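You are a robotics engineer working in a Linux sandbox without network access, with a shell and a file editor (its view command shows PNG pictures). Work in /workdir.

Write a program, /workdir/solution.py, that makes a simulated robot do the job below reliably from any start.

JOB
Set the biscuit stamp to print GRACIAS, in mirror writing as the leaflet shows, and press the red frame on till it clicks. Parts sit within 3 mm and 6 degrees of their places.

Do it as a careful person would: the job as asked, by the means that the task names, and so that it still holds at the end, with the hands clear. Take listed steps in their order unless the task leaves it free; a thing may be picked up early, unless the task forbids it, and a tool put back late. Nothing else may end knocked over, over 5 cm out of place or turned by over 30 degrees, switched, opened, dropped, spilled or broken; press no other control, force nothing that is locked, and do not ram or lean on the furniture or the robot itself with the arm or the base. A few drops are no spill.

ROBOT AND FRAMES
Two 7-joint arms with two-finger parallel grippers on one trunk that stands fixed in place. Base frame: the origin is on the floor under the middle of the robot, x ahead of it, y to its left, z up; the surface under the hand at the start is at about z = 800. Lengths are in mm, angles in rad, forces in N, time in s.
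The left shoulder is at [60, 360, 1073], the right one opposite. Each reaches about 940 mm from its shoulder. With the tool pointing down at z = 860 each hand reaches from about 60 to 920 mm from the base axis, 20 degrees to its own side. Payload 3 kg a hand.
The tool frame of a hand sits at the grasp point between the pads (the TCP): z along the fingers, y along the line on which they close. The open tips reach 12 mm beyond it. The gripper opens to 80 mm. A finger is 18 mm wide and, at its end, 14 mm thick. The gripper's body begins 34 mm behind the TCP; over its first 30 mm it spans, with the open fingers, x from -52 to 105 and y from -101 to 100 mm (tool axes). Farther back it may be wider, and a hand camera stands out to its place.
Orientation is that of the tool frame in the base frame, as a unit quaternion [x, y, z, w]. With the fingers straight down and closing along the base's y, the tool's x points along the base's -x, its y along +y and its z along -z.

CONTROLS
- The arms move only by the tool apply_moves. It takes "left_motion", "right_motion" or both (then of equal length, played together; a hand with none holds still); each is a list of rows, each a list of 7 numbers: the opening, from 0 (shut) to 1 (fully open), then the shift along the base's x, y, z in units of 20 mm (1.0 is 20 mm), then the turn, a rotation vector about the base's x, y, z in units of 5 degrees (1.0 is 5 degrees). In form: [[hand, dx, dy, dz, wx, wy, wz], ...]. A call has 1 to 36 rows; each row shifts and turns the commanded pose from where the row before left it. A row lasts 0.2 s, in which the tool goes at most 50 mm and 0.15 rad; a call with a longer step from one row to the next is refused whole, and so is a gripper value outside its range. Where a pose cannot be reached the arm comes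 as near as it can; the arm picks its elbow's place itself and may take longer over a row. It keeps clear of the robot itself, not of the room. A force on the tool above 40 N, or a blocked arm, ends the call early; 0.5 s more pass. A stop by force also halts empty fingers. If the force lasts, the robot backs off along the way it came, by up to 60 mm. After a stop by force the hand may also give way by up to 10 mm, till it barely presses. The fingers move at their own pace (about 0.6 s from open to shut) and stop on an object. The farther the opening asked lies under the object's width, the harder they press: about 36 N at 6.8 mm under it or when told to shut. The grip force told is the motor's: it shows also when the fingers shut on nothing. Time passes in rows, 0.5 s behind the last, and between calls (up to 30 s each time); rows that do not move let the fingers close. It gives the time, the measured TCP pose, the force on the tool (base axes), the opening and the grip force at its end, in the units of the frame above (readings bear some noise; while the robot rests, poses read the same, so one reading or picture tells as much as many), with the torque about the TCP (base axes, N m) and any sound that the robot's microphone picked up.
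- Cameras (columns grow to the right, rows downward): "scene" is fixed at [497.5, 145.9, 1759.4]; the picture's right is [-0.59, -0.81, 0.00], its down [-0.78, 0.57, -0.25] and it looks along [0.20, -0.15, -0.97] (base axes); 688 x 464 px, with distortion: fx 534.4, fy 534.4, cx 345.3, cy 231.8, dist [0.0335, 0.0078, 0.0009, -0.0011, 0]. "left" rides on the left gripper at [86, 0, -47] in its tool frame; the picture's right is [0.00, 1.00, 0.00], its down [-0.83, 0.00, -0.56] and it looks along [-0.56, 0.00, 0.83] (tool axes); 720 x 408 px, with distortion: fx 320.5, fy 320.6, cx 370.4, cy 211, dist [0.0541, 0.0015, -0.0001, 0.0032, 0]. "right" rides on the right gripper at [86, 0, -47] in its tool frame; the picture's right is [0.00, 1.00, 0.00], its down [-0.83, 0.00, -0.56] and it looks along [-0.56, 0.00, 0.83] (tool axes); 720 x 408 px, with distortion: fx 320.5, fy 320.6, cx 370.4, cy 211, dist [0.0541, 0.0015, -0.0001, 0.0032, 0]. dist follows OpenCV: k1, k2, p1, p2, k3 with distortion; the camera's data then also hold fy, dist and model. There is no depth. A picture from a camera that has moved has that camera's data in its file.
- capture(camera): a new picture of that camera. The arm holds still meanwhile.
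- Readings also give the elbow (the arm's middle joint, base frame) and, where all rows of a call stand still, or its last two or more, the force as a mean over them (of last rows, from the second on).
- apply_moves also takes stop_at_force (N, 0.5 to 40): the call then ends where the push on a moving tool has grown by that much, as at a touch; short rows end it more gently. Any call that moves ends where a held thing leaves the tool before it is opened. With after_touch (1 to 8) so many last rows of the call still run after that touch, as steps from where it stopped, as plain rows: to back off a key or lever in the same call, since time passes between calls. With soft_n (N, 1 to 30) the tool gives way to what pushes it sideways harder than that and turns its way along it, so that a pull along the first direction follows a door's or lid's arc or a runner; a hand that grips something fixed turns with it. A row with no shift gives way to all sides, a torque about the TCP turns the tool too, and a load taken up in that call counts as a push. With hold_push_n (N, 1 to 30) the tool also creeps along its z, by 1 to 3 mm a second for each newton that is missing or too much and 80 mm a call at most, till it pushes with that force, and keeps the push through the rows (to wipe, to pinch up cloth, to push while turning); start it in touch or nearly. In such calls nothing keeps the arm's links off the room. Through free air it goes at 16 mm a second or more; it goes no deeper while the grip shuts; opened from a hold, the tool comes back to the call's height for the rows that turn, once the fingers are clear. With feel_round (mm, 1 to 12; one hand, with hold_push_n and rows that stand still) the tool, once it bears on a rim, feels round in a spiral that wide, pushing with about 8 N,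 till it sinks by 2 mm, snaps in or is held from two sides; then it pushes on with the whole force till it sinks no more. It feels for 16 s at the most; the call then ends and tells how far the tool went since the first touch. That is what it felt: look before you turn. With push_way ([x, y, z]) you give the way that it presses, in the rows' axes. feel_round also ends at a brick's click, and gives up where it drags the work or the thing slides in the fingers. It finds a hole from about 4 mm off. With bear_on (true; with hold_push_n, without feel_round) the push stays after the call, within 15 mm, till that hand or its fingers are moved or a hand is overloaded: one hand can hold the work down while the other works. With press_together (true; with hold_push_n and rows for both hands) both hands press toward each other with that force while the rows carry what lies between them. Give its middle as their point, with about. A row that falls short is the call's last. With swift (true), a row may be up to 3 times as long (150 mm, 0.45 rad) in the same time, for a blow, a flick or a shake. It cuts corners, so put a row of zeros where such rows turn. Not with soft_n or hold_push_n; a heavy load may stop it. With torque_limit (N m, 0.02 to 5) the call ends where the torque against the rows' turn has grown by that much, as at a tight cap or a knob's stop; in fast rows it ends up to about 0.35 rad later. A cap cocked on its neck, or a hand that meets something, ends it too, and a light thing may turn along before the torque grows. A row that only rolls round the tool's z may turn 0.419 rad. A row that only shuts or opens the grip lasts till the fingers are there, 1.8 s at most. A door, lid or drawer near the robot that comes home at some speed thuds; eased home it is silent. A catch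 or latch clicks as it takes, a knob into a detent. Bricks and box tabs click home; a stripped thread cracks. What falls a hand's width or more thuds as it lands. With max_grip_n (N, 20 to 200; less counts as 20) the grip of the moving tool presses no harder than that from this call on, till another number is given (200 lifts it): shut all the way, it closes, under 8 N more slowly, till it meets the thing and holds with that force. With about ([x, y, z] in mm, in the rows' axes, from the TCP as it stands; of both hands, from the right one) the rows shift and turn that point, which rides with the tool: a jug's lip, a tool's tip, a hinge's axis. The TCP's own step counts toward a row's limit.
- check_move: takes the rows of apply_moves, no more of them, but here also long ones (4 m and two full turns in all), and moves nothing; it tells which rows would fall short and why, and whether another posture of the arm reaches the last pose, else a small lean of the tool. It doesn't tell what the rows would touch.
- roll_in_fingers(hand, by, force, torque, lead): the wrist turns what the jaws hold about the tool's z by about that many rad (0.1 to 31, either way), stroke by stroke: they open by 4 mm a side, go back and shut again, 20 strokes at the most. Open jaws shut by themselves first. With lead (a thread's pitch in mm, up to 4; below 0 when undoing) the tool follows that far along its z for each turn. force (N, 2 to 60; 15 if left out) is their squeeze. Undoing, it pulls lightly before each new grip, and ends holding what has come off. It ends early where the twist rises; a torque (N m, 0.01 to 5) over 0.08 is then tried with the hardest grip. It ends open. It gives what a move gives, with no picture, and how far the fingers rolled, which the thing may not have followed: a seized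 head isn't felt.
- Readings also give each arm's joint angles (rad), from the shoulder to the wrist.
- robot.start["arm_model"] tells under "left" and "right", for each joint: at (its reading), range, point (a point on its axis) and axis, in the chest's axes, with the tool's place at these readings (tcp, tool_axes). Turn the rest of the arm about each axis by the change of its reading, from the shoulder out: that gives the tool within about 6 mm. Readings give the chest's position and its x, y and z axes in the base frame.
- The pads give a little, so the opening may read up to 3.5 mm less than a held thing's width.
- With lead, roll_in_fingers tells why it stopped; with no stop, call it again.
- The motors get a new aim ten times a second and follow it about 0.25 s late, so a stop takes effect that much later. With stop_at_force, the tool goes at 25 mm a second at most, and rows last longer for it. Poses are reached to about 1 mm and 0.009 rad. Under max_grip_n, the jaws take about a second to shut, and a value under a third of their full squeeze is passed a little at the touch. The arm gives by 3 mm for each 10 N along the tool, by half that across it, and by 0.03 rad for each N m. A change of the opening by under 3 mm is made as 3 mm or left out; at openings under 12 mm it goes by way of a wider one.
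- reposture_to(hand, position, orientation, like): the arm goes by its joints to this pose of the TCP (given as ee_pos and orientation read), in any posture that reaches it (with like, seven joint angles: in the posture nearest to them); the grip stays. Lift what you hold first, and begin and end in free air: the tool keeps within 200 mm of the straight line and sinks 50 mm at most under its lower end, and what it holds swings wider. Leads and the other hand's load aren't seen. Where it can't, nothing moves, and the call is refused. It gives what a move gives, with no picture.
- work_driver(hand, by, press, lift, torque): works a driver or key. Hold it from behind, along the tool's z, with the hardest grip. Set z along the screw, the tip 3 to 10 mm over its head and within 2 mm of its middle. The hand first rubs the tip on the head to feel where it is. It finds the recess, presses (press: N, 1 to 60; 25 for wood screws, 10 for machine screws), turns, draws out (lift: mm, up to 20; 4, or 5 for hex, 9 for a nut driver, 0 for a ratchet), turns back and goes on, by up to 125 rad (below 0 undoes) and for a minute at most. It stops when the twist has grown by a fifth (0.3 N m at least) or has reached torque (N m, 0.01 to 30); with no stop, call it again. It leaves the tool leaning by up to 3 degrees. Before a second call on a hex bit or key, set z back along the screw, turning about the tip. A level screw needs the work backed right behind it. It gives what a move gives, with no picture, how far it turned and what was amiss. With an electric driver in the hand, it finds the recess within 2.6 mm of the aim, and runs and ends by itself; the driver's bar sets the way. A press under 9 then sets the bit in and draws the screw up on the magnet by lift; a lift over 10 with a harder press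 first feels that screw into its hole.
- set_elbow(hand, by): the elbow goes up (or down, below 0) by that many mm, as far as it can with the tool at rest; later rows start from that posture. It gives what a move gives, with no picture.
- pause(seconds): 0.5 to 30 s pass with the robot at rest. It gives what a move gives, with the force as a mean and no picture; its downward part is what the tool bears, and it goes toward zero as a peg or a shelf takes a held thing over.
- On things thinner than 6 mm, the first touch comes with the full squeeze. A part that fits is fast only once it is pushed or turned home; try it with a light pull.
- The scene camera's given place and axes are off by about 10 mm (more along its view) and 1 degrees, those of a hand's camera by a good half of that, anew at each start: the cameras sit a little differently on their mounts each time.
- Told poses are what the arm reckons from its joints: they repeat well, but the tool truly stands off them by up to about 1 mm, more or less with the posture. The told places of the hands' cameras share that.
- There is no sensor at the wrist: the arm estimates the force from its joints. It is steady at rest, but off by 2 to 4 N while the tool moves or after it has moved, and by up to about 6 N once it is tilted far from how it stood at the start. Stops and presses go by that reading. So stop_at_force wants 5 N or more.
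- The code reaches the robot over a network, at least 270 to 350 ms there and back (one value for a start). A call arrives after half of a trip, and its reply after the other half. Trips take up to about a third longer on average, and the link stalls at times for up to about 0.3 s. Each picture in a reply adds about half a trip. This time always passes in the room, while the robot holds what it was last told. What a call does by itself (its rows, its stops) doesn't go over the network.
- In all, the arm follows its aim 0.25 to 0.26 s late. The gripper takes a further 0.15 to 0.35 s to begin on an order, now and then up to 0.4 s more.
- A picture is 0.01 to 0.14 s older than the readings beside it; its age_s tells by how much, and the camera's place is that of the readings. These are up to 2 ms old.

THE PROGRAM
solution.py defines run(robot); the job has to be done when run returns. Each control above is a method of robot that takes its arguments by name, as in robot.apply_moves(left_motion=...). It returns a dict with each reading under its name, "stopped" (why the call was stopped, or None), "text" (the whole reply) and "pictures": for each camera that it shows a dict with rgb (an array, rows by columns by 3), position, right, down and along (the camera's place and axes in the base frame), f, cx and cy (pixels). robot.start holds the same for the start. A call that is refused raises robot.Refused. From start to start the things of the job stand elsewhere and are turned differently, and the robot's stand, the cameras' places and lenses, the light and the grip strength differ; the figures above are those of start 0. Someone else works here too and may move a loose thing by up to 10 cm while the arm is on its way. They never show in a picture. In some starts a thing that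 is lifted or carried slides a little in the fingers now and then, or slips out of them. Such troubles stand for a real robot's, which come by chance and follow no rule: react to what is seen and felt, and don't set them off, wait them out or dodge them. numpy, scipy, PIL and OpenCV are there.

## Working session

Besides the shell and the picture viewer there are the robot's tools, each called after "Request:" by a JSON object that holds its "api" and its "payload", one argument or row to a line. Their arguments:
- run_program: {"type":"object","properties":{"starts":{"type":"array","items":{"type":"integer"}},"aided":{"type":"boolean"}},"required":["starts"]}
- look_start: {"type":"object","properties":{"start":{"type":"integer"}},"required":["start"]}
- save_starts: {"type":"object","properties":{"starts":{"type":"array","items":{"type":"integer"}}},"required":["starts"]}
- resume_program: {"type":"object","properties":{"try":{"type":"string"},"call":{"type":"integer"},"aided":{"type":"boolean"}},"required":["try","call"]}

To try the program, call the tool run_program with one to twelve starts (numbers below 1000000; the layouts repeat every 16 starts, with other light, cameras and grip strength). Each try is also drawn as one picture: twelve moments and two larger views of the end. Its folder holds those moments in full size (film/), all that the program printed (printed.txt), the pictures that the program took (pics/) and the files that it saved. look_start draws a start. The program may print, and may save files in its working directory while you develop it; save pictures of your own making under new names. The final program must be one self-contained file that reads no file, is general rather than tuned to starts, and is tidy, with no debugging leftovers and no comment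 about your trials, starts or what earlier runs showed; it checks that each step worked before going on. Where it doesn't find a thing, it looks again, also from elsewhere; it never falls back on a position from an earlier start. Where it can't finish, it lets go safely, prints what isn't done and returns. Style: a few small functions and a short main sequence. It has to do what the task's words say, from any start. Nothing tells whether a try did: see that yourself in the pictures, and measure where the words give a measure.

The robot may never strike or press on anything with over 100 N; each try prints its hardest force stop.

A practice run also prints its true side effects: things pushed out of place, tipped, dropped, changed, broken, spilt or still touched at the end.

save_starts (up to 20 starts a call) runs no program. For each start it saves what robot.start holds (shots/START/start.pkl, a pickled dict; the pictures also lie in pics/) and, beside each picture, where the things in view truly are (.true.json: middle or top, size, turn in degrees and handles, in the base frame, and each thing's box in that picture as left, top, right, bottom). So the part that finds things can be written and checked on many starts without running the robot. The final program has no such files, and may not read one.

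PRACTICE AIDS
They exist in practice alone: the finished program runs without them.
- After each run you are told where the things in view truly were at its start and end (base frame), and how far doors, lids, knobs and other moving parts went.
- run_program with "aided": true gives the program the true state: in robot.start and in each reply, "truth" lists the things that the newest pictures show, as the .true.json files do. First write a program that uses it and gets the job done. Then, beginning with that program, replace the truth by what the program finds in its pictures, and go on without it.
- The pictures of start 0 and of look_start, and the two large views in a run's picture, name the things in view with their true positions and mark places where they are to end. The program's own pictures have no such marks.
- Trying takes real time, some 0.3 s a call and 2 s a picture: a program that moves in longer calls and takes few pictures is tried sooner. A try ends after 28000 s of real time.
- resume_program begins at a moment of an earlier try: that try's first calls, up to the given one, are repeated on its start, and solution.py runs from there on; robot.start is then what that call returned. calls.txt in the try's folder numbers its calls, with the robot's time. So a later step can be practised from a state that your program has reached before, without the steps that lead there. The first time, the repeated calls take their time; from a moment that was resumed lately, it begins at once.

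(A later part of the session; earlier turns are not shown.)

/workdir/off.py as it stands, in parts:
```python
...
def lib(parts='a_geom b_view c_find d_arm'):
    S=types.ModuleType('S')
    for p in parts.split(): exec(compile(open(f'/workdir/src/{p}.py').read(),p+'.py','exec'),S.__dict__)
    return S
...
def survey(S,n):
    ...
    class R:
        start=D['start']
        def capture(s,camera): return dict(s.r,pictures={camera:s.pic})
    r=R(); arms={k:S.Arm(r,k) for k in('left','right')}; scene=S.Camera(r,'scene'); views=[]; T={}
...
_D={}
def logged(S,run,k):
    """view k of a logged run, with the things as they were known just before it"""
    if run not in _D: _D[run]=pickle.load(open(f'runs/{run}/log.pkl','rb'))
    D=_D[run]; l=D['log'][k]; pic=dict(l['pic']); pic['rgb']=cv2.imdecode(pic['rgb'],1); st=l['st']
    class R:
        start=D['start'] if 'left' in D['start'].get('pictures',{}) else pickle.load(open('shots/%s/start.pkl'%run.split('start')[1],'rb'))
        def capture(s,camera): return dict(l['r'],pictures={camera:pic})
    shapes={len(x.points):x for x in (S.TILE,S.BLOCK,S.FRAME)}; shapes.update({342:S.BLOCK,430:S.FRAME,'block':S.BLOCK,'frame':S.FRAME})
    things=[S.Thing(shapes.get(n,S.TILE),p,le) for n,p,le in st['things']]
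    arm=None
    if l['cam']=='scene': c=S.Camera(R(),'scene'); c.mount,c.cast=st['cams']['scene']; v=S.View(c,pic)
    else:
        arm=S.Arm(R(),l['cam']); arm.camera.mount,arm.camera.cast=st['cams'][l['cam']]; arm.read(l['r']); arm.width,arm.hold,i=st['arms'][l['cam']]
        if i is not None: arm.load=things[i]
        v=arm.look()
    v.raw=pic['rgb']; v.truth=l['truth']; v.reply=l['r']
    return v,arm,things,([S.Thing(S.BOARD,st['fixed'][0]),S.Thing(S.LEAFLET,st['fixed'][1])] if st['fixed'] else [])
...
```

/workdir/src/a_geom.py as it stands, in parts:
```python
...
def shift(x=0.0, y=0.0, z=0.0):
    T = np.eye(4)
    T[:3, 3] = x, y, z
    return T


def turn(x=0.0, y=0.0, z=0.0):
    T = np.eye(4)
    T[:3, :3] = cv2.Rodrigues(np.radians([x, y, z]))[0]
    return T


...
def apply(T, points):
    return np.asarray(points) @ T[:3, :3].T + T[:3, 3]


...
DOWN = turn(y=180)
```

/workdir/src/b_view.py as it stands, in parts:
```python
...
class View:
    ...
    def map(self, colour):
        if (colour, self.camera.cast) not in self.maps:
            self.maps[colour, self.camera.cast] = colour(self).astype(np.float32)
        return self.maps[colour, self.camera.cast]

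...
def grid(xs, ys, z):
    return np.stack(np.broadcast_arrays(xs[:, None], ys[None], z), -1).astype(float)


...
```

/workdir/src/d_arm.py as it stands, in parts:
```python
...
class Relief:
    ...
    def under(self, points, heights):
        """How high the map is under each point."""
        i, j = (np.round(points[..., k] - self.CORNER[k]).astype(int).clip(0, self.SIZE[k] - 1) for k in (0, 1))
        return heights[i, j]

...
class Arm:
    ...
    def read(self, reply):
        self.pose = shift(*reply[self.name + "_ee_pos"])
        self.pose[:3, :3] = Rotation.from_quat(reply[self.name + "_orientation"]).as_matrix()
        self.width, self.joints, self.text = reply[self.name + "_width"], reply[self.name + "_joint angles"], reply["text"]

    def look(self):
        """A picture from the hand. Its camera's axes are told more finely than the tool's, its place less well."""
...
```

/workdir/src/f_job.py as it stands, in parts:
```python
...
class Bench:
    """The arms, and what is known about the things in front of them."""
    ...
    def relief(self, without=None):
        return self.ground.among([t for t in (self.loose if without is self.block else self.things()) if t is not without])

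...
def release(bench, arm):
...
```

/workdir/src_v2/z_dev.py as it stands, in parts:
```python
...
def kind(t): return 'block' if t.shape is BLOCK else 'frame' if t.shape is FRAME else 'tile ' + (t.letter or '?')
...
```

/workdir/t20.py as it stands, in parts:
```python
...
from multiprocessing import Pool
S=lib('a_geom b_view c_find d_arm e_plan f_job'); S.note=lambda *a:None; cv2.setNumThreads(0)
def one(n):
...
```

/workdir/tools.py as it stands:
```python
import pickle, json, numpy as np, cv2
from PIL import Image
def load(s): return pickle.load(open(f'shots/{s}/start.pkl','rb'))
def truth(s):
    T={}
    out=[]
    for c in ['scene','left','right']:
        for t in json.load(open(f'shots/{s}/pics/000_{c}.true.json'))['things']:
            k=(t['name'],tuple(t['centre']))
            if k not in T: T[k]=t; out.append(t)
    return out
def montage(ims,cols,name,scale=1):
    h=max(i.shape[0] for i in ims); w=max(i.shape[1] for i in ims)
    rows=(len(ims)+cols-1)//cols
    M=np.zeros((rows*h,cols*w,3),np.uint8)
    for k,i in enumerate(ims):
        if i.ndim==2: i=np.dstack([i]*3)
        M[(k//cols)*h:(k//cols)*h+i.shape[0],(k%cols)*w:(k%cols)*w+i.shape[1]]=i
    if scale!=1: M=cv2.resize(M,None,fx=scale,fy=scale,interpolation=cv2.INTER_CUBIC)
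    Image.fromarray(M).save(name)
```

```bash
cd /workdir && python3 brief.py 023_start9 | cut -c1-220; sed -n '/^[0-9]*\/6[0-9] /,$p' runs/023_start9/notes.txt | cut -c1-260 | tail -60
```

```text
== 023_start9

  25/10 S:IAEACPRSUG ()
25/10 G r g22/34 10>10 at-0.2 w21.0 L0.58(-0.3 -0.3 p-0) 0.2
41/13 R r g22/34  0> 0 at-0.2 w21.0 !stopped in row 3 (right hand): the held thing left
  49/14 T:a part slipped out of the fingers
  76/25 S:IEUAAPCRS (0)
76/25 R r g22/34  0> 0 at-0.4 w21.0 L0.62(-0.3 0.3 p0) 0.4
91/28 A l g18/30 20>20 stage at-0.6 w17.1
103/30 A r g22/34 10>10 at-0.0 w21.0 L0.71(-1.8 0.6 p-1) 2.3
120/33 DRAG tile C left 80 [42.8 -25.9 25.3 20.0 -25.4 -120.0] [-60.0 0.0 0.1] touch False [-0.4 -0.1 3.6 dragged [-60.5 -0.0 2.8 0.3
128/35 C l g18/30 10>10 stage at-0.5 w17.5
140/37 C r g22/34  0> 0 at-0.5 w21.0 L0.67(-0.1 -0.1 p0) 7.9 -0.1
162/41 I r g22/34  0> 0 at-0.0 w21.0 L0.57(-0.3 -0.1 p0) 0.5
177/44 A r g22/34  0> 0 at0.2 w21.3 L0.62(-0.3 3.1 p-0) 0.4
192/47 S l g22/34 10>10 at-0.4 w21.0 L0.71(-0.1 -0.4 p-0) 8.5 8.9 8.2 8.7 L0.63(0.1 1.9 p-0) 1.1
235/55 frame r g44/56 24>10 at-0.1 w43.0 !stopped in row 7 (right hand): the held thing left
  245/56 T:a part slipped out of the fingers
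  269/67 S:EUP (0 1 2 3 4 5 6)
271/68 frame r g44/56  1> 0
  273/69 T:a part is not where it was
  299/80 S:UEP (0 1 2 3 4 5 6)
299/80 block r g56/68 15>10
  301/81 T:a part is not where it was
  327/92 S:EUP (0 1 2 3 4 5 6)
  329/93 T:no hand can get at a part
  353/104 S:EUP (0 1 2 3 4 5 6)
  355/105 T:no hand can get at a part
271/68 669s PLAN frame right (44 56 0.36 True) 0.54 0.32 True
273/69 674s track frame 0.27 [-0.3 -1.2 -0.0 0.1 0.0 -0.0] 0.54
273/69 674s TROUBLE a part is not where it was
299/80 742s survey block 0.50 [-0.2 59.9 40.8 7.7 -0.3 -0.1]
299/80 742s survey frame 0.52 [-9.5 -31.9 -0.1 -0.8 -0.1 0.1]
299/80 742s   pocket G 0.61 0.69 [0.3 0.4 -0.0 0.5 0.7 0.4]
299/80 742s   pocket R 0.61 0.73 [0.2 0.1 0.0 0.3 0.6 -0.1]
299/80 742s   pocket A 0.53 0.69 [0.2 -0.3 0.0 0.4 0.7 -0.0]
299/80 742s   pocket C 0.54 0.67 [0.2 0.1 -0.3 0.2 0.9 -0.3]
299/80 742s   pocket I 0.50 0.65 [0.2 -0.4 -0.7 0.2 0.7 -0.6]
299/80 742s   pocket A 0.47 0.63 [0.1 -0.0 -0.7 0.1 0.8 -0.5]
299/80 742s   pocket S 0.56 0.72 [0.4 -0.3 -0.3 0.1 1.0 -0.6]
299/80 742s   spots ()
299/80 742s   spots ()
299/80 742s SURVEY UEP (0 1 2 3 4 5 6)
299/80 742s PLAN block right (56 68 0.00 True) 15.14 10.10 True
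301/81 762s track block 0.42 [2.3 -0.8 0.3 0.0 -0.1 -0.1] 11.32
301/81 762s TROUBLE a part is not where it was
327/92 830s survey block 0.55 [-0.1 60.2 39.4 2.2 -0.2 -0.1]
327/92 830s survey frame 0.43 [-9.3 -31.6 -4.1 -11.8 -0.2 0.1]
327/92 830s   pocket G 0.77 0.94 [0.3 0.2 -0.3 0.3 0.8 0.2]
327/92 830s   pocket R 0.72 0.88 [0.2 0.1 -0.3 0.1 0.8 0.1]
327/92 830s   pocket A 0.76 0.95 [0.2 -0.4 -0.3 -0.3 0.9 -0.1]
327/92 830s   pocket C 0.78 0.97 [0.3 0.3 -0.2 -0.1 0.8 -0.1]
327/92 830s   pocket I 0.74 0.94 [0.2 -0.1 -0.2 0.3 0.8 -0.1]
327/92 830s   pocket A 0.76 0.95 [0.3 0.1 -0.1 0.2 0.7 -0.3]
327/92 830s   pocket S 0.80 0.98 [0.2 -0.3 -0.1 -0.1 0.9 -0.1]
327/92 830s   spots ()
327/92 830s   spots ()
327/92 830s SURVEY EUP (0 1 2 3 4 5 6)
329/93 851s track block 0.83 [-0.6 0.2 0.0 -0.0 0.2 0.1] 0.62
329/93 851s   pocket G 0.72 0.90 [0.1 0.2 -0.1 0.0 0.0 0.1]
329/93 851s   pocket R 0.72 0.89 [0.2 0.1 -0.1 0.0 0.0 0.1]
329/93 851s   pocket A 0.74 0.93 [0.3 -0.3 -0.1 -0.3 0.0 0.1]
329/93 851s   pocket C 0.81 1.00 [0.3 0.3 -0.1 -0.1 0.1 0.0]
329/93 851s   pocket I 0.68 0.88 [0.3 -0.1 -0.1 0.1 0.1 0.0]
329/93 851s   pocket A 0.69 0.89 [0.3 0.1 -0.1 0.0 0.1 -0.0]
329/93 851s   pocket S 0.71 0.91 [0.3 -0.0 -0.1 0.1 0.1 0.0]
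329/93 851s TROUBLE no hand can get at a part
353/104 917s survey block 0.54 [-0.2 60.4 39.1 1.3 -0.1 -0.0]
353/104 917s survey frame 0.44 [-9.5 -30.2 -4.9 14.9 0.0 0.2]
353/104 917s   pocket G 0.72 0.89 [0.1 -0.1 0.1 0.1 0.4 -0.0]
353/104 917s   pocket R 0.67 0.84 [0.1 -0.2 0.1 0.1 0.4 -0.1]
353/104 917s   pocket A 0.71 0.90 [0.2 -0.5 -0.0 0.0 0.4 0.0]
353/104 917s   pocket C 0.75 0.93 [0.2 -0.1 -0.1 -0.3 0.4 -0.1]
353/104 917s   pocket I 0.75 0.93 [0.1 -0.3 -0.2 0.1 0.5 -0.0]
353/104 917s   pocket A 0.78 0.97 [0.3 -0.2 -0.1 0.0 0.5 -0.0]
353/104 917s   pocket S 0.76 0.93 [0.3 -0.3 -0.0 -0.2 0.5 -0.1]
353/104 917s   spots (-)
353/104 917s   spots ()
353/104 917s SURVEY EUP (0 1 2 3 4 5 6)
355/105 942s track block 0.86 [-0.2 -0.4 -0.0 -0.0 0.2 0.1] 0.39
355/105 942s   pocket G 0.69 0.88 [0.2 0.0 -0.0 0.0 0.1 0.1]
355/105 942s   pocket R 0.74 0.92 [0.3 -0.1 -0.1 -0.0 0.0 0.1]
355/105 942s   pocket A 0.72 0.92 [0.3 -0.4 -0.0 -0.2 0.0 0.1]
355/105 942s   pocket C 0.82 1.02 [0.3 0.4 -0.1 -0.1 0.1 -0.1]
355/105 942s   pocket I 0.70 0.90 [0.2 -0.1 -0.1 0.1 0.1 0.1]
355/105 942s   pocket A 0.72 0.92 [0.2 0.1 -0.0 -0.0 0.1 0.1]
355/105 942s   pocket S 0.73 0.93 [0.2 0.1 -0.0 0.1 0.1 0.0]
355/105 942s TROUBLE no hand can get at a part
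```

```bash
cd /workdir && cat t16.py t19.py; cat ed.py; ls runs | tail -12
```

```text
from off import *
import sys
S=lib('a_geom b_view c_find d_arm e_plan'); S.note=lambda *a:None
ims=[]
for a in sys.argv[1:]:
    run,k=a.split(':'); v,arm,things,fx=logged(S,run,int(k))
    im=zoom(S,v,things,(160,0,560,400),1) if arm else cv2.resize(zoom(S,v,things,(112,0,576,464),1),(400,400)); cv2.putText(im,a[4:],(5,15),0,.5,(255,255,0)); ims.append(im)
while len(ims)%4: ims.append(ims[0]*0)
cv2.imwrite('v/a.png',np.concatenate([np.concatenate(ims[i:i+4],1) for i in range(0,len(ims),4)])[...,::-1])
from off import *
import sys
S=lib('a_geom b_view c_find d_arm e_plan'); S.note=lambda *a:None
ims=[]; box=(200,40,540,380); sc=2
for a in sys.argv[1:]:
    run,k=a.split(':'); v,arm,things,fx=logged(S,run,int(k))
    im=zoom(S,v,things,box,sc); cv2.putText(im,a[4:],(5,15),0,.5,(255,255,0)); ims.append(im)
while len(ims)%2: ims.append(ims[0]*0)
cv2.imwrite('v/a.png',np.concatenate([np.concatenate(ims[i:i+2],1) for i in range(0,len(ims),2)])[...,::-1])
def edit(f,*pairs):
    s=open('/workdir/src/'+f).read()
    for a,b in pairs:
        assert s.count(a)==1,(f,a,s.count(a)); s=s.replace(a,b)
    open('/workdir/src/'+f,'w').write(s)
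def between(f,a,b):
    s=open('/workdir/src/'+f).read(); i=s.index(a); return s[i:s.index(b,i)]
022_start3
022_start4
022_start6
023_start0
023_start12
023_start13
023_start14
023_start3
023_start4
023_start5
023_start6
023_start9
```

```bash
cd /workdir && export OMP_NUM_THREADS=1 OPENBLAS_NUM_THREADS=1; grep -n "/6[78] \|/5[5-6] " runs/023_start9/notes.txt | grep -v pocket | cut -c1-200; rm -f v/a.png; python3 t16.py 023_start9:{55,56,57,58,59,60,61,62,63,64,65,66,67,69,81,93}
```

```text
126:235/55 555s track block 0.82 [0.5 1.5 -0.0 -0.0 0.0 0.0] 0.59
134:235/55 555s PLAN frame right (44 56 0.80 True) 24.34 9.85 True
135:239/56 567s track frame 0.69 [-0.5 -0.6 0.6 0.0 -0.0 0.0] 22.27
136:241/56 572s at True [-0.4 -0.2 -0.1 0.1 0.2 -0.0]
137:242/56 574s width 43.00 44
138:244/56 578s   ! apply_moves stopped in row 7 (right hand): the held thing left the tool; the comma ()
139:245/56 579s TROUBLE a part slipped out of the fingers
140:269/67 643s survey block 0.56 [0.2 60.3 38.9 0.7 -0.1 -0.0]
141:269/67 643s survey frame 0.51 [-9.2 -31.8 0.1 -0.3 -0.0 0.1]
149:269/67 643s   spots ()
150:269/67 643s   spots ()
151:269/67 643s SURVEY EUP (0 1 2 3 4 5 6)
152:271/68 669s track block 0.82 [-0.6 0.3 0.0 -0.0 0.1 0.1] 0.32
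160:271/68 669s PLAN frame right (44 56 0.36 True) 0.54 0.32 True
```

View /workdir/v/a.png

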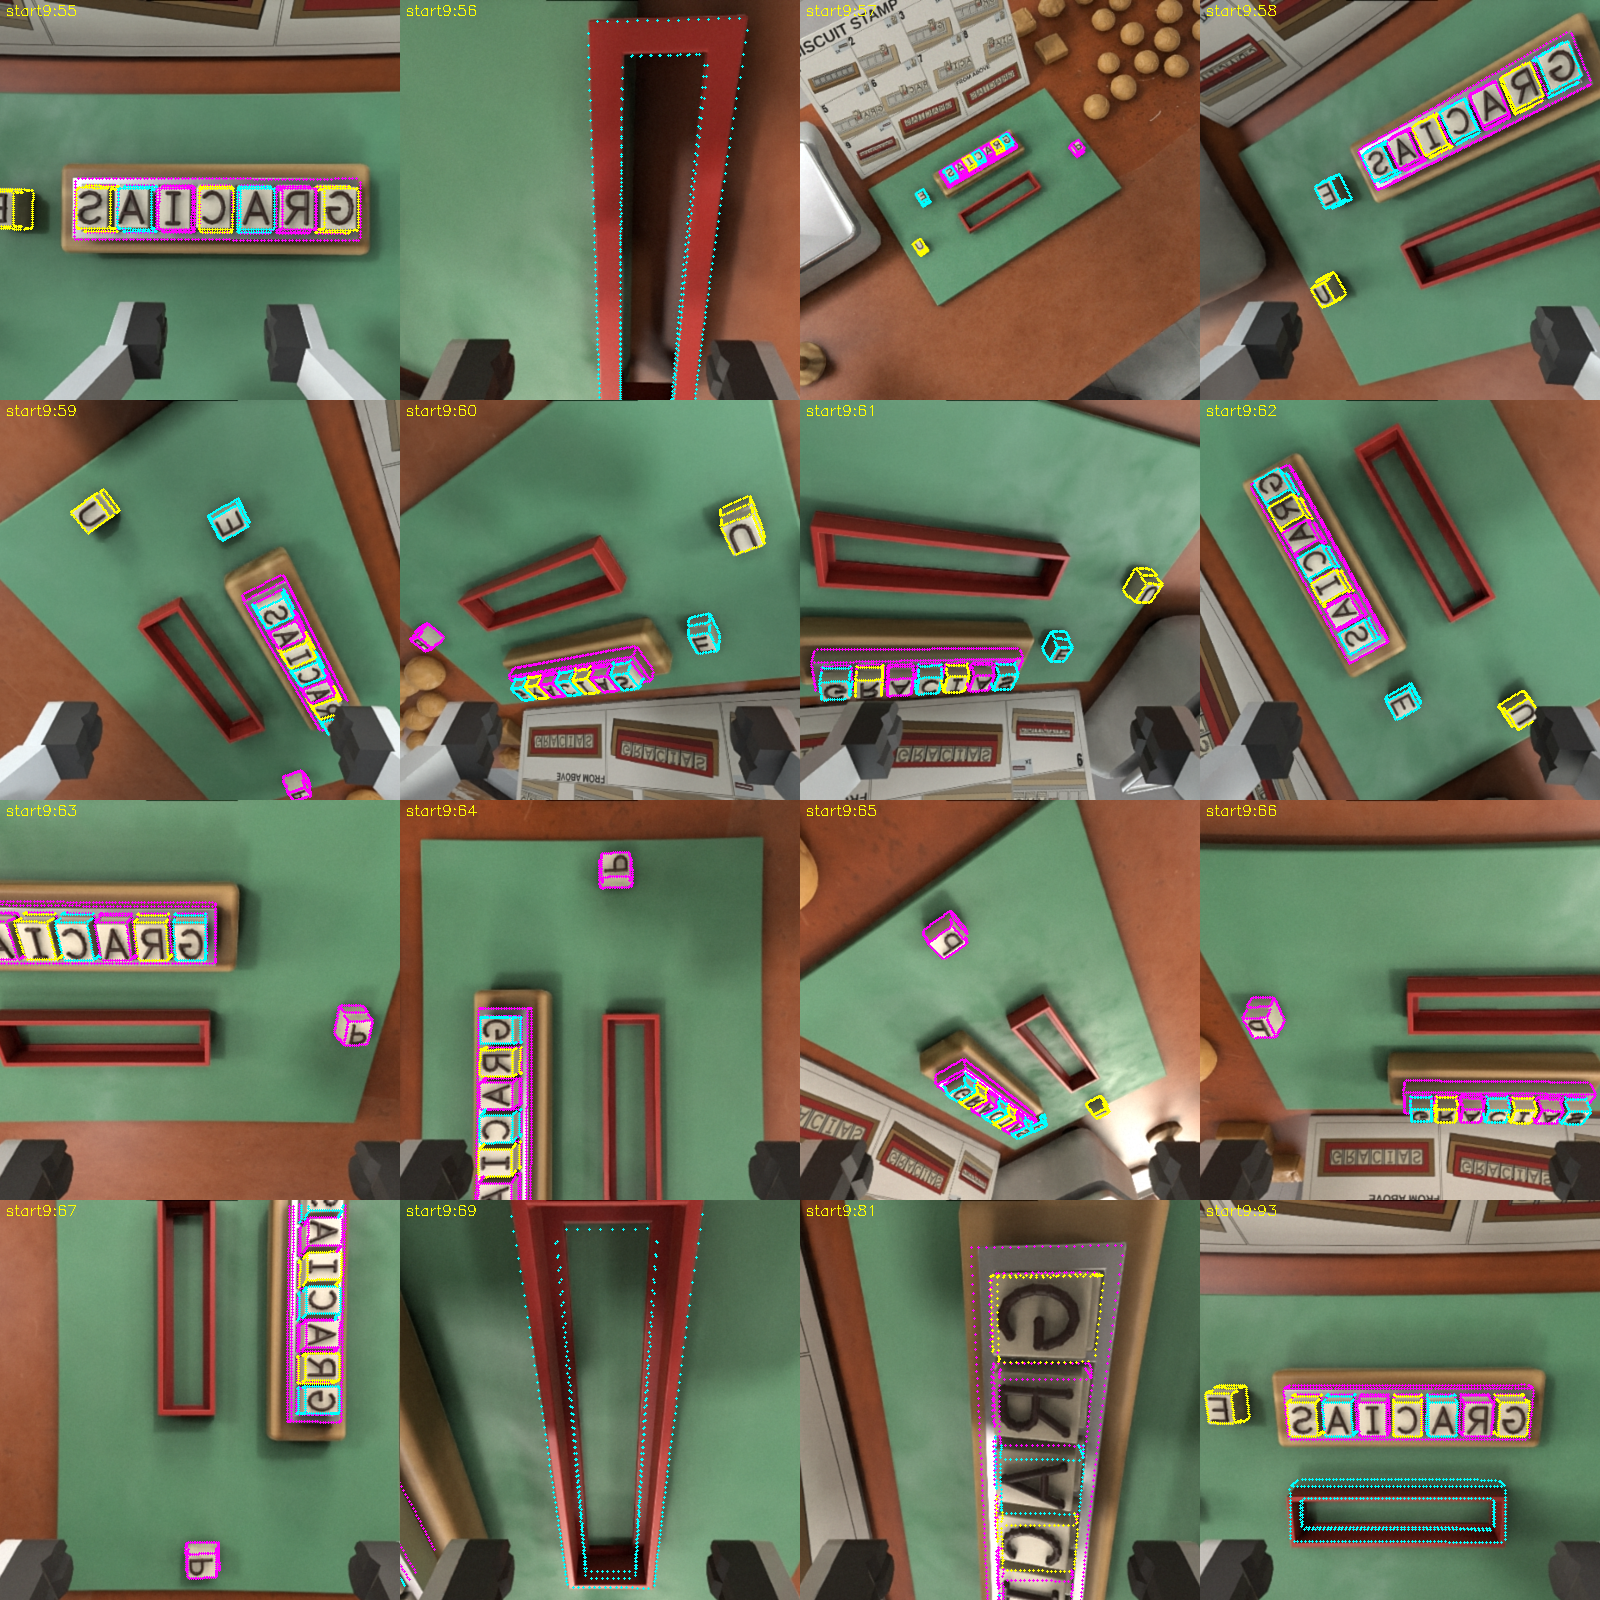

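```bash
cd /workdir && export OMP_NUM_THREADS=1 OPENBLAS_NUM_THREADS=1
python3 brief.py 023_start4 023_start13 023_start3 | cut -c1-170
```

```text
== 023_start4

  28/10 S:SUPAREGAIC ()
28/10 G r g22/34  0> 0 at0.5 w21.1 L0.69(0.2 -0.1 p-0) 0.0
44/13 R l g22/30! 20>20 stage at0.1 w20.8
56/15 R r g22/34 10>10
  59/16 T:a part is not where it was
  85/27 S:AUEARCPIS (0)
85/27 R r g22/34  0> 0 at-0.2 w21.1 L0.68(-0.1 -0.5 p0) 0.4
100/30 A l g22/34  0> 0 at0.0 w21.1 L0.64(-0.1 -0.4 p0) 0.3
116/33 C l g22/34  0> 0 at-0.7 w21.1 L0.70(-0.3 -0.3 p0) 0.5
131/36 I r g18/30!  6>30 stage at-0.5 w17.5 !stopped in row 3 (right hand): the held thing left
  139/37 T:a part slipped out of the fingers
  166/48 S:EUASP (0 1 2 3)
  166/48 T:no tile with the letter I is to be seen
  191/59 S:SUPAE (0 1 2 3)
  191/59 T:no tile with the letter I is to be seen
  214/70 S:PUSAE (0 1 2 3)
  214/70 T:no tile with the letter I is to be seen
  240/81 S:EAUPS (0 1 2 3)
  240/81 T:no tile with the letter I is to be seen
== 023_start13

  28/10 S:EUAISRPGCA ()
28/10 G l g22/34 10>10 at-0.7 w21.1 L0.64(-0.3 -0.6 p0) 1.0
44/13 R r g22/34  0> 0 stage at0.5 w21.1
56/15 R l g22/34 10>10 at0.2 w21.1 L0.58(-0.1 -0.1 p0) 0.7
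74/18 A l g22/34 20>20 at-0.2 w21.1 L0.55(-0.1 -0.8 p0) 1.2
90/21 C r g22/34  0> 0 stage at-0.1 w21.1
103/23 C l g22/34 30>30 at-0.5 w21.1 L0.65(-0.2 0.4 p-0) -0.2
119/26 DRAG tile I left 0 [-5.6 0.0 13.9 0.0 15.0 0.0] [26.0 15.0 -0.1] touch False [0.7 -0.1 3.4 dragged [26.4 14.7 3.1 0.1
126/28 DRAG tile I left 0 [-5.6 0.0 13.9 0.0 15.0 0.0] [30.0 -0.1 -0.1] touch False [0.6 -0.0 3.4 dragged [30.2 0.1 3.3 -0.0
133/30 DRAG tile I left 0 [-5.6 0.0 13.9 0.0 15.0 0.0] [-30.0 0.1 0.1] touch False [0.5 -0.2 3.6 dragged [-28.8 0.0 3.4 -0.1
140/32 DRAG tile I left 0 [-5.6 0.0 13.9 0.0 15.0 0.0] [30.0 -0.1 -0.1] touch False [0.4 0.0 3.3 dragged [30.2 -0.2 3.0 0.1
147/34 DRAG tile I left 0 [-5.6 0.0 13.9 0.0 15.0 0.0] [-30.0 0.1 0.1] touch False [0.8 -0.1 3.1 dragged [-29.2 -0.4 3.2 -0.4
154/36 DRAG tile I left 0 [-5.6 0.0 13.9 0.0 15.0 0.0] [30.0 -0.1 -0.1] touch False [-0.1 0.3 3.1 dragged [29.8 0.1 2.8 0.2
161/38 DRAG tile I left 0 [-5.6 0.0 13.9 0.0 15.0 0.0] [-30.0 0.1 0.1] touch False [-0.0 0.1 3.5 dragged [-28.8 0.1 3.2 0.1
168/40 DRAG tile I left 0 [-5.6 0.0 13.9 0.0 15.0 0.0] [30.0 -0.1 -0.1] touch False [-0.1 0.4 3.2 dragged [29.7 0.1 2.9 -0.3
175/42 DRAG tile I left 0 [-5.6 0.0 13.9 0.0 15.0 0.0] [-29.0 7.8 0.1] touch False [0.2 0.2 3.4 dragged [-28.5 7.1 3.1 0.0
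182/44 DRAG tile I left 0 [-5.6 0.0 13.9 0.0 15.0 0.0] [30.0 -0.1 -0.1] touch False [0.3 0.4 3.3 dragged [29.7 0.0 3.2 0.0
  189/46 T:the letter I is not set
  215/57 S:SIUPE? (0 1 2 3)
215/57 DRAG tile I left 0 [-5.6 0.0 13.9 0.0 15.0 0.0] [-30.0 0.0 0.1] touch False [-0.2 0.3 2.7 dragged [-29.5 0.0 3.0 -0.0
222/59 DRAG tile I left 0 [-5.6 0.0 13.9 0.0 15.0 0.0] [26.0 -15.0 -0.1] touch False [0.4 0.1 3.1 dragged [26.3 -15.1 2.6 0.0
229/61 DRAG tile I left 0 [-5.6 0.0 13.9 0.0 15.0 0.0] [-26.0 15.0 0.1] touch False [1.0 -0.4 3.0 dragged [-25.1 14.9 2.9 -0.0
236/63 DRAG tile I left 0 [-5.6 0.0 13.9 0.0 15.0 0.0] [26.0 -15.0 -0.1] touch False [0.2 0.4 2.7 dragged [26.4 -14.7 2.7 0.0
243/65 DRAG tile I left 0 [-5.6 0.0 13.9 0.0 15.0 0.0] [-26.0 15.0 0.1] touch False [0.5 -0.1 3.0 dragged [-25.4 14.8 2.7 -0.1
250/67 DRAG tile I left 0 [-5.6 0.0 13.9 0.0 15.0 0.0] [30.0 -0.0 -0.1] touch False [0.2 0.3 2.7 dragged [29.6 0.0 2.3 0.1
257/69 DRAG tile I left 0 [-5.6 0.0 13.9 0.0 15.0 0.0] [-30.0 0.0 0.1] touch False [-0.0 0.1 2.7 dragged [-29.1 -0.1 2.7 -0.0
264/71 DRAG tile I left 0 [-5.6 0.0 13.9 0.0 15.0 0.0] [30.0 -0.0 -0.1] touch False [-0.1 0.2 3.0 dragged [30.2 0.1 2.5 0.0
271/73 DRAG tile I left 0 [-5.6 0.0 13.9 0.0 15.0 0.0] [-30.0 0.0 0.1] touch False [0.1 0.2 2.9 dragged [-29.1 -0.7 3.0 -0.0
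278/75 DRAG tile I left 0 [-5.6 0.0 13.9 0.0 15.0 0.0] [30.0 -0.0 -0.1] touch False [1.1 0.2 2.7 dragged [29.9 0.2 2.5 0.0
  285/77 T:the letter I is not set
  311/88 S:ISPEU? (0 1 2 3)
311/88 DRAG tile I left 0 [-5.6 0.0 13.9 0.0 15.0 0.0] [-30.0 0.0 0.1] touch False [0.8 -0.1 2.9 dragged [-29.2 -0.0 2.7 0.1
318/90 DRAG tile I left 0 [-5.6 0.0 13.9 0.0 15.0 0.0] [30.0 -0.0 -0.1] touch False [0.0 0.2 2.7 dragged [29.7 0.2 2.5 -0.3
325/92 DRAG tile I left 0 [-5.6 0.0 13.9 0.0 15.0 0.0] [-30.0 0.0 0.1] touch False [0.7 -0.6 2.8 dragged [-29.1 -0.0 2.6 0.1
332/94 DRAG tile I left 0 [-5.6 0.0 13.9 0.0 15.0 0.0] [30.0 -0.0 -0.1] touch False [0.2 -0.2 2.7 dragged [29.6 0.0 2.5 0.2
339/96 DRAG tile I left 0 [-5.6 0.0 13.9 0.0 15.0 0.0] [-30.0 0.0 0.1] touch False [1.4 -0.2 2.7 dragged [-28.7 -0.3 2.4 0.1
346/98 DRAG tile I left 0 [-5.6 0.0 13.9 0.0 15.0 0.0] [30.0 -0.0 -0.1] touch False [0.2 -0.3 2.7 dragged [30.2 -0.0 2.4 -0.3
353/100 DRAG tile I left 0 [-5.6 0.0 13.9 0.0 15.0 0.0] [-30.0 0.0 0.1] touch False [0.1 -0.2 2.8 dragged [-29.0 -0.8 2.6 0.1
360/102 DRAG tile I left 0 [-5.6 0.0 13.9 0.0 15.0 0.0] [30.0 -0.0 -0.1] touch False [-0.1 0.4 2.7 dragged [29.8 0.4 2.4 0.1
367/104 DRAG tile I left 0 [-5.6 0.0 13.9 0.0 15.0 0.0] [-30.0 0.0 0.1] touch False [1.1 -0.0 2.7 dragged [-29.1 0.3 2.5 0.1
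374/106 DRAG tile I left 0 [-5.6 0.0 13.9 0.0 15.0 0.0] [30.0 -0.0 -0.1] touch False [1.0 -0.5 2.7 dragged [30.6 -0.5 2.3 -0.1
  381/108 T:the letter I is not set
  408/119 S:USEPI? (0 1 2 3)
408/119 DRAG tile I left 0 [-5.6 0.0 13.9 0.0 15.0 0.0] [-30.0 0.0 0.1] touch False [0.2 -0.4 3.1 dragged [-29.1 -0.2 2.8 -0.0
415/121 DRAG tile I left 0 [-5.6 0.0 13.9 0.0 15.0 0.0] [26.0 -15.0 -0.1] touch False [0.1 -0.4 2.6 dragged [26.0 -14.7 2.6 0.1
422/123 DRAG tile I left 0 [-5.6 0.0 13.9 0.0 15.0 0.0] [-26.0 15.0 0.1] touch False [0.4 -0.7 2.9 dragged [-25.5 13.0 2.7 -0.1
429/125 DRAG tile I left 0 [-5.6 0.0 13.9 0.0 15.0 0.0] [30.0 -0.0 -0.1] touch False [0.3 -0.1 2.9 dragged [30.1 0.6 2.4 0.0
436/127 DRAG tile I left 0 [-5.6 0.0 13.9 0.0 15.0 0.0] [-30.0 0.0 0.1] touch False [0.8 0.1 2.8 dragged [-29.6 0.1 2.8 -0.1
443/129 DRAG tile I left 0 [-5.6 0.0 13.9 0.0 15.0 0.0] [26.0 -15.0 -0.1] touch False [0.7 -0.8 2.7 dragged [26.6 -14.1 2.5 -0.1
450/131 DRAG tile I left 0 [-5.6 0.0 13.9 0.0 15.0 0.0] [-29.0 7.8 0.1] touch False [0.3 -0.8 2.9 dragged [-28.2 6.3 2.8 -0.1
457/133 DRAG tile I left 0 [-5.6 0.0 13.9 0.0 15.0 0.0] [29.0 7.7 -0.1] touch False [0.6 0.5 2.7 dragged [28.5 8.2 2.3 -0.0
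464/135 DRAG tile I left 0 [-5.6 0.0 13.9 0.0 15.0 0.0] [-30.0 0.0 0.1] touch False [0.4 -0.2 3.1 dragged [-29.0 -0.2 2.7 0.3
471/137 DRAG tile I left 0 [-5.6 0.0 13.9 0.0 15.0 0.0] [30.0 -0.0 -0.1] touch False [0.5 0.3 2.7 dragged [30.0 0.3 2.5 -0.0
  478/139 T:the letter I is not set
  508/150 S:SUEIP? (0 1 2 3)
508/150 DRAG tile I left 0 [-5.6 0.0 13.9 0.0 15.0 0.0] [-30.0 0.0 0.1] touch False [0.6 -0.3 2.7 dragged [-28.6 -0.1 2.6 -0.2
515/152 DRAG tile I left 0 [-5.6 0.0 13.9 0.0 15.0 0.0] [26.0 -15.0 -0.1] touch False [0.4 0.2 2.5 dragged [25.8 -14.7 2.3 0.2
522/154 DRAG tile I left 0 [-5.6 0.0 13.9 0.0 15.0 0.0] [-29.0 7.8 0.1] touch False [0.4 -0.5 2.6 dragged [-28.4 7.9 2.7 0.2
529/156 DRAG tile I left 0 [-5.6 0.0 13.9 0.0 15.0 0.0] [30.0 -0.0 -0.1] touch False [-0.1 -0.6 2.5 dragged [29.7 -0.3 2.4 -0.2
536/158 DRAG tile I left 0 [-5.6 0.0 13.9 0.0 15.0 0.0] [-30.0 0.0 0.1] touch False [0.7 0.1 2.6 dragged [-28.5 0.3 2.6 0.2
543/160 DRAG tile I left 0 [-5.6 0.0 13.9 0.0 15.0 0.0] [30.0 -0.0 -0.1] touch False [-0.4 0.2 2.5 dragged [28.7 -0.3 2.0 -0.2
550/162 DRAG tile I left 0 [-5.6 0.0 13.9 0.0 15.0 0.0] [-30.0 0.0 0.1] touch False [0.6 -0.2 2.5 dragged [-28.6 -0.2 2.4 0.2
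557/164 DRAG tile I left 0 [-5.6 0.0 13.9 0.0 15.0 0.0] [30.0 -0.0 -0.1] touch False [0.1 0.4 2.4 dragged [29.6 0.4 2.2 -0.2
564/166 DRAG tile I left 0 [-5.6 0.0 13.9 0.0 15.0 0.0] [-30.0 0.0 0.1] touch False [0.7 -0.1 2.4 dragged [-29.4 -0.1 2.5 0.2
571/168 DRAG tile I left 0 [-5.6 0.0 13.9 0.0 15.0 0.0] [30.0 -0.0 -0.1] touch False [-0.4 0.3 2.3 dragged [29.4 -0.5 2.3 -0.4
  578/170 T:the letter I is not set
  604/181 S:SEIPU? (0 2 3)
604/181 DRAG tile ? left 80 [-5.6 47.0 13.9 0.0 15.0 -180.0] [0.0 60.0 0.1] touch False [0.3 -0.9 0.8 dragged [0.1 59.3 0.4 -0.5
611/183 ? l g26/38 30>10 stage at-0.2 w25.2
622/185 ? r g22/34 40>30 stage at-0.2 w21.1
  635/187 T:no tile with the letter R is to be seen
== 023_start3

  27/10 S:AUPSACIGE? ()
27/10 G r g22/34 10>10 at-0.1 w20.9 L0.61(-0.2 -0.0 p0) 0.7
42/13 DRAG tile ? left 0 [1.7 0.5 14.9 7.8 -29.0 -165.0] [0.0 -30.0 0.0] touch False [0.7 -0.3 1.8 dragged [-0.1 -30.4 1.7 0.0
50/15 DRAG tile ? right 0 [1.7 -0.5 14.9 -7.8 -29.0 165.0] [0.0 -60.0 0.0] touch False [0.2 0.4 1.6 dragged [-0.2 -58.9 1.5 -0.2
58/17 DRAG tile ? right 80 [-23.5 -40.7 12.0 -0.0 -0.0 -30.0] [0.0 -30.0 0.0] touch False [0.7 -0.6 1.3 dragged [0.4 -30.0 1.5 0.2
65/19 DRAG tile ? right 80 [-23.5 -40.7 12.0 -0.0 -0.0 -30.0] [-7.8 29.0 -0.0] touch False [0.1 -0.2 1.8 dragged [-7.3 28.4 1.4 0.2
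72/21 DRAG tile ? right 80 [-12.2 -45.4 12.0 -0.0 -0.0 -15.0] [-7.7 -29.0 0.0] touch False [0.2 0.5 1.5 dragged [-6.6 -27.7 1.6 0.4
79/23 DRAG tile ? right 80 [-23.5 -40.7 12.0 -0.0 -0.0 -30.0] [-7.7 -29.0 0.0] touch False [0.2 0.3 1.4 dragged [-7.2 -28.6 1.3 0.3
86/25 DRAG tile ? right 80 [-23.5 -40.7 12.0 -0.0 -0.0 -30.0] [7.7 29.0 -0.0] touch False [-0.4 -0.2 1.6 dragged [7.6 28.4 1.5 -0.1
93/27 DRAG tile ? right 80 [-23.5 -40.7 12.0 -0.0 -0.0 -30.0] [0.0 -30.0 0.0] touch False [0.2 0.4 1.5 dragged [-0.1 -28.9 1.1 0.5
100/29 DRAG tile ? right 80 [-23.5 -40.7 12.0 -0.0 -0.0 -30.0] [0.0 -30.0 0.0] touch False [1.0 -0.7 1.5 dragged [0.8 -29.7 1.2 0.3
107/31 DRAG tile ? right 80 [-23.5 -40.7 12.0 -0.0 -0.0 -30.0] [-0.0 30.0 -0.0] touch False [0.5 -0.0 1.3 dragged [0.9 29.2 1.2 0.3
  114/33 T:the letter R is not set
  141/44 S:APISUCAE? (0)
141/44 DRAG tile ? right 80 [-23.5 -40.7 12.0 -0.0 -0.0 -30.0] [-0.1 30.0 -0.0] touch False [0.4 -0.1 0.9 dragged [0.5 29.6 0.9 0.0
148/46 DRAG tile ? right 80 [-23.5 -40.7 12.0 -0.0 -0.0 -30.0] [0.1 -30.0 0.0] touch False [0.5 1.2 1.0 dragged [0.8 -28.2 0.4 0.4
155/48 DRAG tile ? right 80 [-23.5 -40.7 12.0 -0.0 -0.0 -30.0] [0.1 -30.0 0.0] touch False [0.6 -0.0 0.9 dragged [-0.2 -30.3 0.5 0.3
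162/50 DRAG tile ? right 80 [-33.2 -33.2 12.0 -0.0 -0.0 315.0] [-0.1 30.0 -0.0] touch False [0.4 0.7 0.9 dragged [0.8 29.9 0.8 -0.0
169/52 DRAG tile ? right 80 [-23.5 -40.7 12.0 -0.0 -0.0 -30.0] [0.1 -30.0 0.0] touch False [0.0 0.3 0.9 dragged [0.7 -28.6 0.7 0.2
176/54 DRAG tile ? right 80 [-23.5 -40.7 12.0 -0.0 -0.0 -30.0] [-0.1 30.0 -0.0] touch False [0.7 -0.2 0.9 dragged [0.4 29.9 0.8 0.3
183/56 DRAG tile ? right 80 [-23.5 -40.7 12.0 -0.0 -0.0 -30.0] [-7.7 -29.0 0.0] touch False [0.8 0.3 0.6 dragged [-6.4 -27.6 0.4 0.5
190/58 DRAG tile ? right 80 [-33.2 -33.2 12.0 -0.0 -0.0 315.0] [0.1 -60.0 0.0] touch False [0.7 -0.2 0.7 dragged [0.7 -60.6 0.6 0.3
197/60 ? r g26/38  0> 0 stage at-0.5 w25.1
209/62 ? r g22/34 40>30 stage at-0.6 w21.1
  220/64 T:the letter R is not set
  248/75 S:APUARISEC (0)
248/75 R r g22/34  0> 0
  250/76 T:a part is not where it was
  278/87 S:ARUIPSECA (0)
278/87 R r g22/34  0> 0 at0.2 w21.1 L0.72(0.0 -0.4 p-0) 8.4 0.6
300/91 A r g22/34 10>10 at-0.2 w21.1 L0.57(-0.4 -0.5 p0) 0.8
315/94 C r g22/34  0> 0 at-0.1 w21.1 L0.62(-0.4 -0.6 p0) 0.6
330/97 I r g22/34  0> 0 at-0.2 w21.1 L0.75(-1.4 0.1 p1) 0.1
345/100 DRAG tile A left 80 [-49.8 6.9 24.7 46.6 -0.1 -105.0] [-42.4 -42.5 0.0] touch False [0.3 0.2 3.5 dragged [-41.8 -41.1 2.9 -0.1
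353/102 A l g22/34 30>30 at-0.4 w21.1 L0.66(0.1 -0.2 p-0) 7.4 -0.1
374/106 S r g22/34  0> 0 at-0.1 w21.1 L0.73(-0.3 0.1 p0) 0.4
392/110 frame l g44/56 21>10 at-0.4 w43.1 L0.54(-0.4 1.0 p-0) -0.3 P30T-1.3
```

```bash
cd /workdir && export OMP_NUM_THREADS=1 OPENBLAS_NUM_THREADS=1; cat > replay.py <<'E'
# offline replay of logged surveys
from off import *
import off, re
def full(verbose=False):
    S=lib('a_geom b_view c_find d_arm e_plan f_job')
    def f(x):
        if isinstance(x,(tuple,list)): return '('+' '.join(map(f,x))+')'
        if isinstance(x,np.ndarray): return '['+' '.join('%.1f'%v for v in x.ravel())+']'
        return '%.2f'%x if isinstance(x,float) else str(x)
    S.note=(lambda *a:print(' '.join(map(f,a)))) if verbose else (lambda *a:None)
    S.kind=lambda t:'block' if t.shape is S.BLOCK else 'frame' if t.shape is S.FRAME else 'tile '+(t.letter or '?')
    return S
def data(run):
    if run not in off._D: off._D[run]=pickle.load(open(f'runs/{run}/log.pkl','rb'))
    return off._D[run]
def surveys(run): return [k for k,l in enumerate(data(run)['log']) if l['cam']=='scene']
def tour_at(S,run,k0,fresh=False):
    """bench and the views of the tour that begins with picture k0"""
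    D=data(run)
    class R:
        start=D['start'] if 'left' in D['start'].get('pictures',{}) else pickle.load(open('shots/%s/start.pkl'%run.split('start')[1],'rb'))
        def capture(s,camera): return dict(pictures={camera:s.pic})
    r=R(); b=S.Bench(r); A={a.name:a for a in b.arms}; views=[]; T={}
    for c in [b.scene]+[a.camera for a in b.arms]:
        if not fresh: c.mount,c.cast=D['log'][k0]['st']['cams'][c.name]
    for l in D['log'][k0:k0+11]:
        r.pic=dict(l['pic']); r.pic['rgb']=cv2.imdecode(r.pic['rgb'],1)
        if l['cam']=='scene': views.append(b.scene.look())
        else: A[l['cam']].read(l['r']); views.append(A[l['cam']].look())
        views[-1].raw=r.pic['rgb']
        for t in l['truth'] or []: T[(t['name'],tuple(np.round(np.array(t['centre'])/5)))]=t
    for a in b.arms: a.pose=S.shift(620,480*a.side,1130)@S.turn(z=-90*a.side)@S.DOWN; a.width=80
    b.truth=list(T.values()); b.views=views; b.tour=lambda *a:views
    return b
def bench_at(S,run,k0):
    b=tour_at(S,run,k0); b.survey(); return b
def topview(S,b,name='v/a.png',extra=()):
    """relief in board axes"""
    P=S.apply(b.board.pose,S.grid(np.arange(-460,460),np.arange(-400,300),0)); r=b.relief(); h=r.under(P,r.heights)
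    im=cv2.applyColorMap(np.uint8(np.clip((h-800)*2,0,255)),cv2.COLORMAP_JET).transpose(1,0,2)[::-1].copy()
    for t in b.loose:
        p=S.apply(S.inv(b.board.pose),t.place); cv2.putText(im,S.kind(t).replace('tile ',''),(int(p[0]+470),int(300-p[1])),0,.5,(255,255,255))
    return im
E
cat > t25.py <<'E'
from replay import *
S=full(True); ims=[]
for run,i in (('023_start13',1),('023_start3',1),('023_start4',2)):
    k=surveys(run)[i]; t0=time.time(); b=bench_at(S,run,k); print(time.time()-t0); ims+=[topview(S,b),cv2.resize(b.views[0].raw[...,::-1],(920,700))]
    print([(t['name'],S.apply(S.inv(b.board.pose),t['centre']).round(),t['tilt']) for t in b.truth if 'tile' in t['name']])
cv2.imwrite('v/a.png',np.concatenate([np.concatenate(ims[i:i+2],1) for i in range(0,6,2)]))
E
rm -f v/a.png; python3 t25.py | grep -v pocket
```

```text
survey block 0.65 [18.5 -173.3 26.7 0.1 1.2 179.9]
survey frame 0.71 [232.5 -166.6 -13.0 0.4 -2.1 176.3]
  spots ((0.79 None [-166.5 142.8 -3.5] 89.49))
  spots ()
SURVEY SIUPE? (0 1 2 3)
21.75173854827881
[('letter g tile', array([  84., -174.,   30.]), 0), ('letter r tile', array([  62., -174.,   30.]), 0), ('letter a tile', array([  40., -174.,   31.]), 0), ('letter c tile', array([  18., -174.,   31.]), 0), ('letter i tile', array([262., -68.,  -0.]), 0), ('letter a tile', array([-166.,  154.,   -3.]), 90), ('letter s tile', array([177.,  96.,  12.]), 0), ('letter p tile', array([190., -20.,  12.]), 0), ('letter e tile', array([-135.,   59.,   12.]), 0), ('letter u tile', array([-190.,  -26.,   12.]), 0)]
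survey block 0.70 [-0.2 60.1 38.8 0.1 -0.0 180.0]
survey frame 0.59 [75.0 -158.1 -5.2 -0.4 -28.9 175.8]
  spots ((0.79 None [32.6 147.5 -2.8] 89.44))
  spots ()
SURVEY APISUCAE? (0)
22.87468409538269
[('letter g tile', array([66., 60., 42.]), 0), ('letter r tile', array([ 33., 159.,  -3.]), 90), ('letter a tile', array([163.,  29.,  12.]), 0), ('letter c tile', array([-181., -127.,   12.]), 0), ('letter i tile', array([249., -81.,   0.]), 0), ('letter a tile', array([-203.,   74.,   12.]), 0), ('letter s tile', array([211.,  88.,  12.]), 0), ('letter e tile', array([-135.,   60.,   12.]), 0), ('letter u tile', array([-191.,  -24.,   12.]), 0), ('letter p tile', array([189., -20.,  12.]), 0)]
survey block 0.64 [-0.4 60.2 39.0 1.0 -0.3 0.1]
survey frame 0.65 [10.0 -96.6 -0.3 -1.2 -1.3 118.7]
  spots ((0.84 P [190.1 -19.6 0.5] 2.04) - - - - - -)
  spots (- - - - - -)
SURVEY EUASP (0 1 2 3)
68.09400081634521
[('letter g tile', array([67., 61., 41.]), 0), ('letter r tile', array([45., 61., 41.]), 0), ('letter a tile', array([23., 61., 41.]), 0), ('letter c tile', array([-0., 61., 41.]), 0), ('letter i tile', array([326.,  70.,  -4.]), 90), ('letter a tile', array([-187.,  100.,   11.]), 0), ('letter s tile', array([289., -58.,  -1.]), 0), ('letter e tile', array([-134.,   61.,   11.]), 0), ('letter u tile', array([-190.,  -23.,   12.]), 0), ('letter p tile', array([190., -19.,  11.]), 0)]
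```

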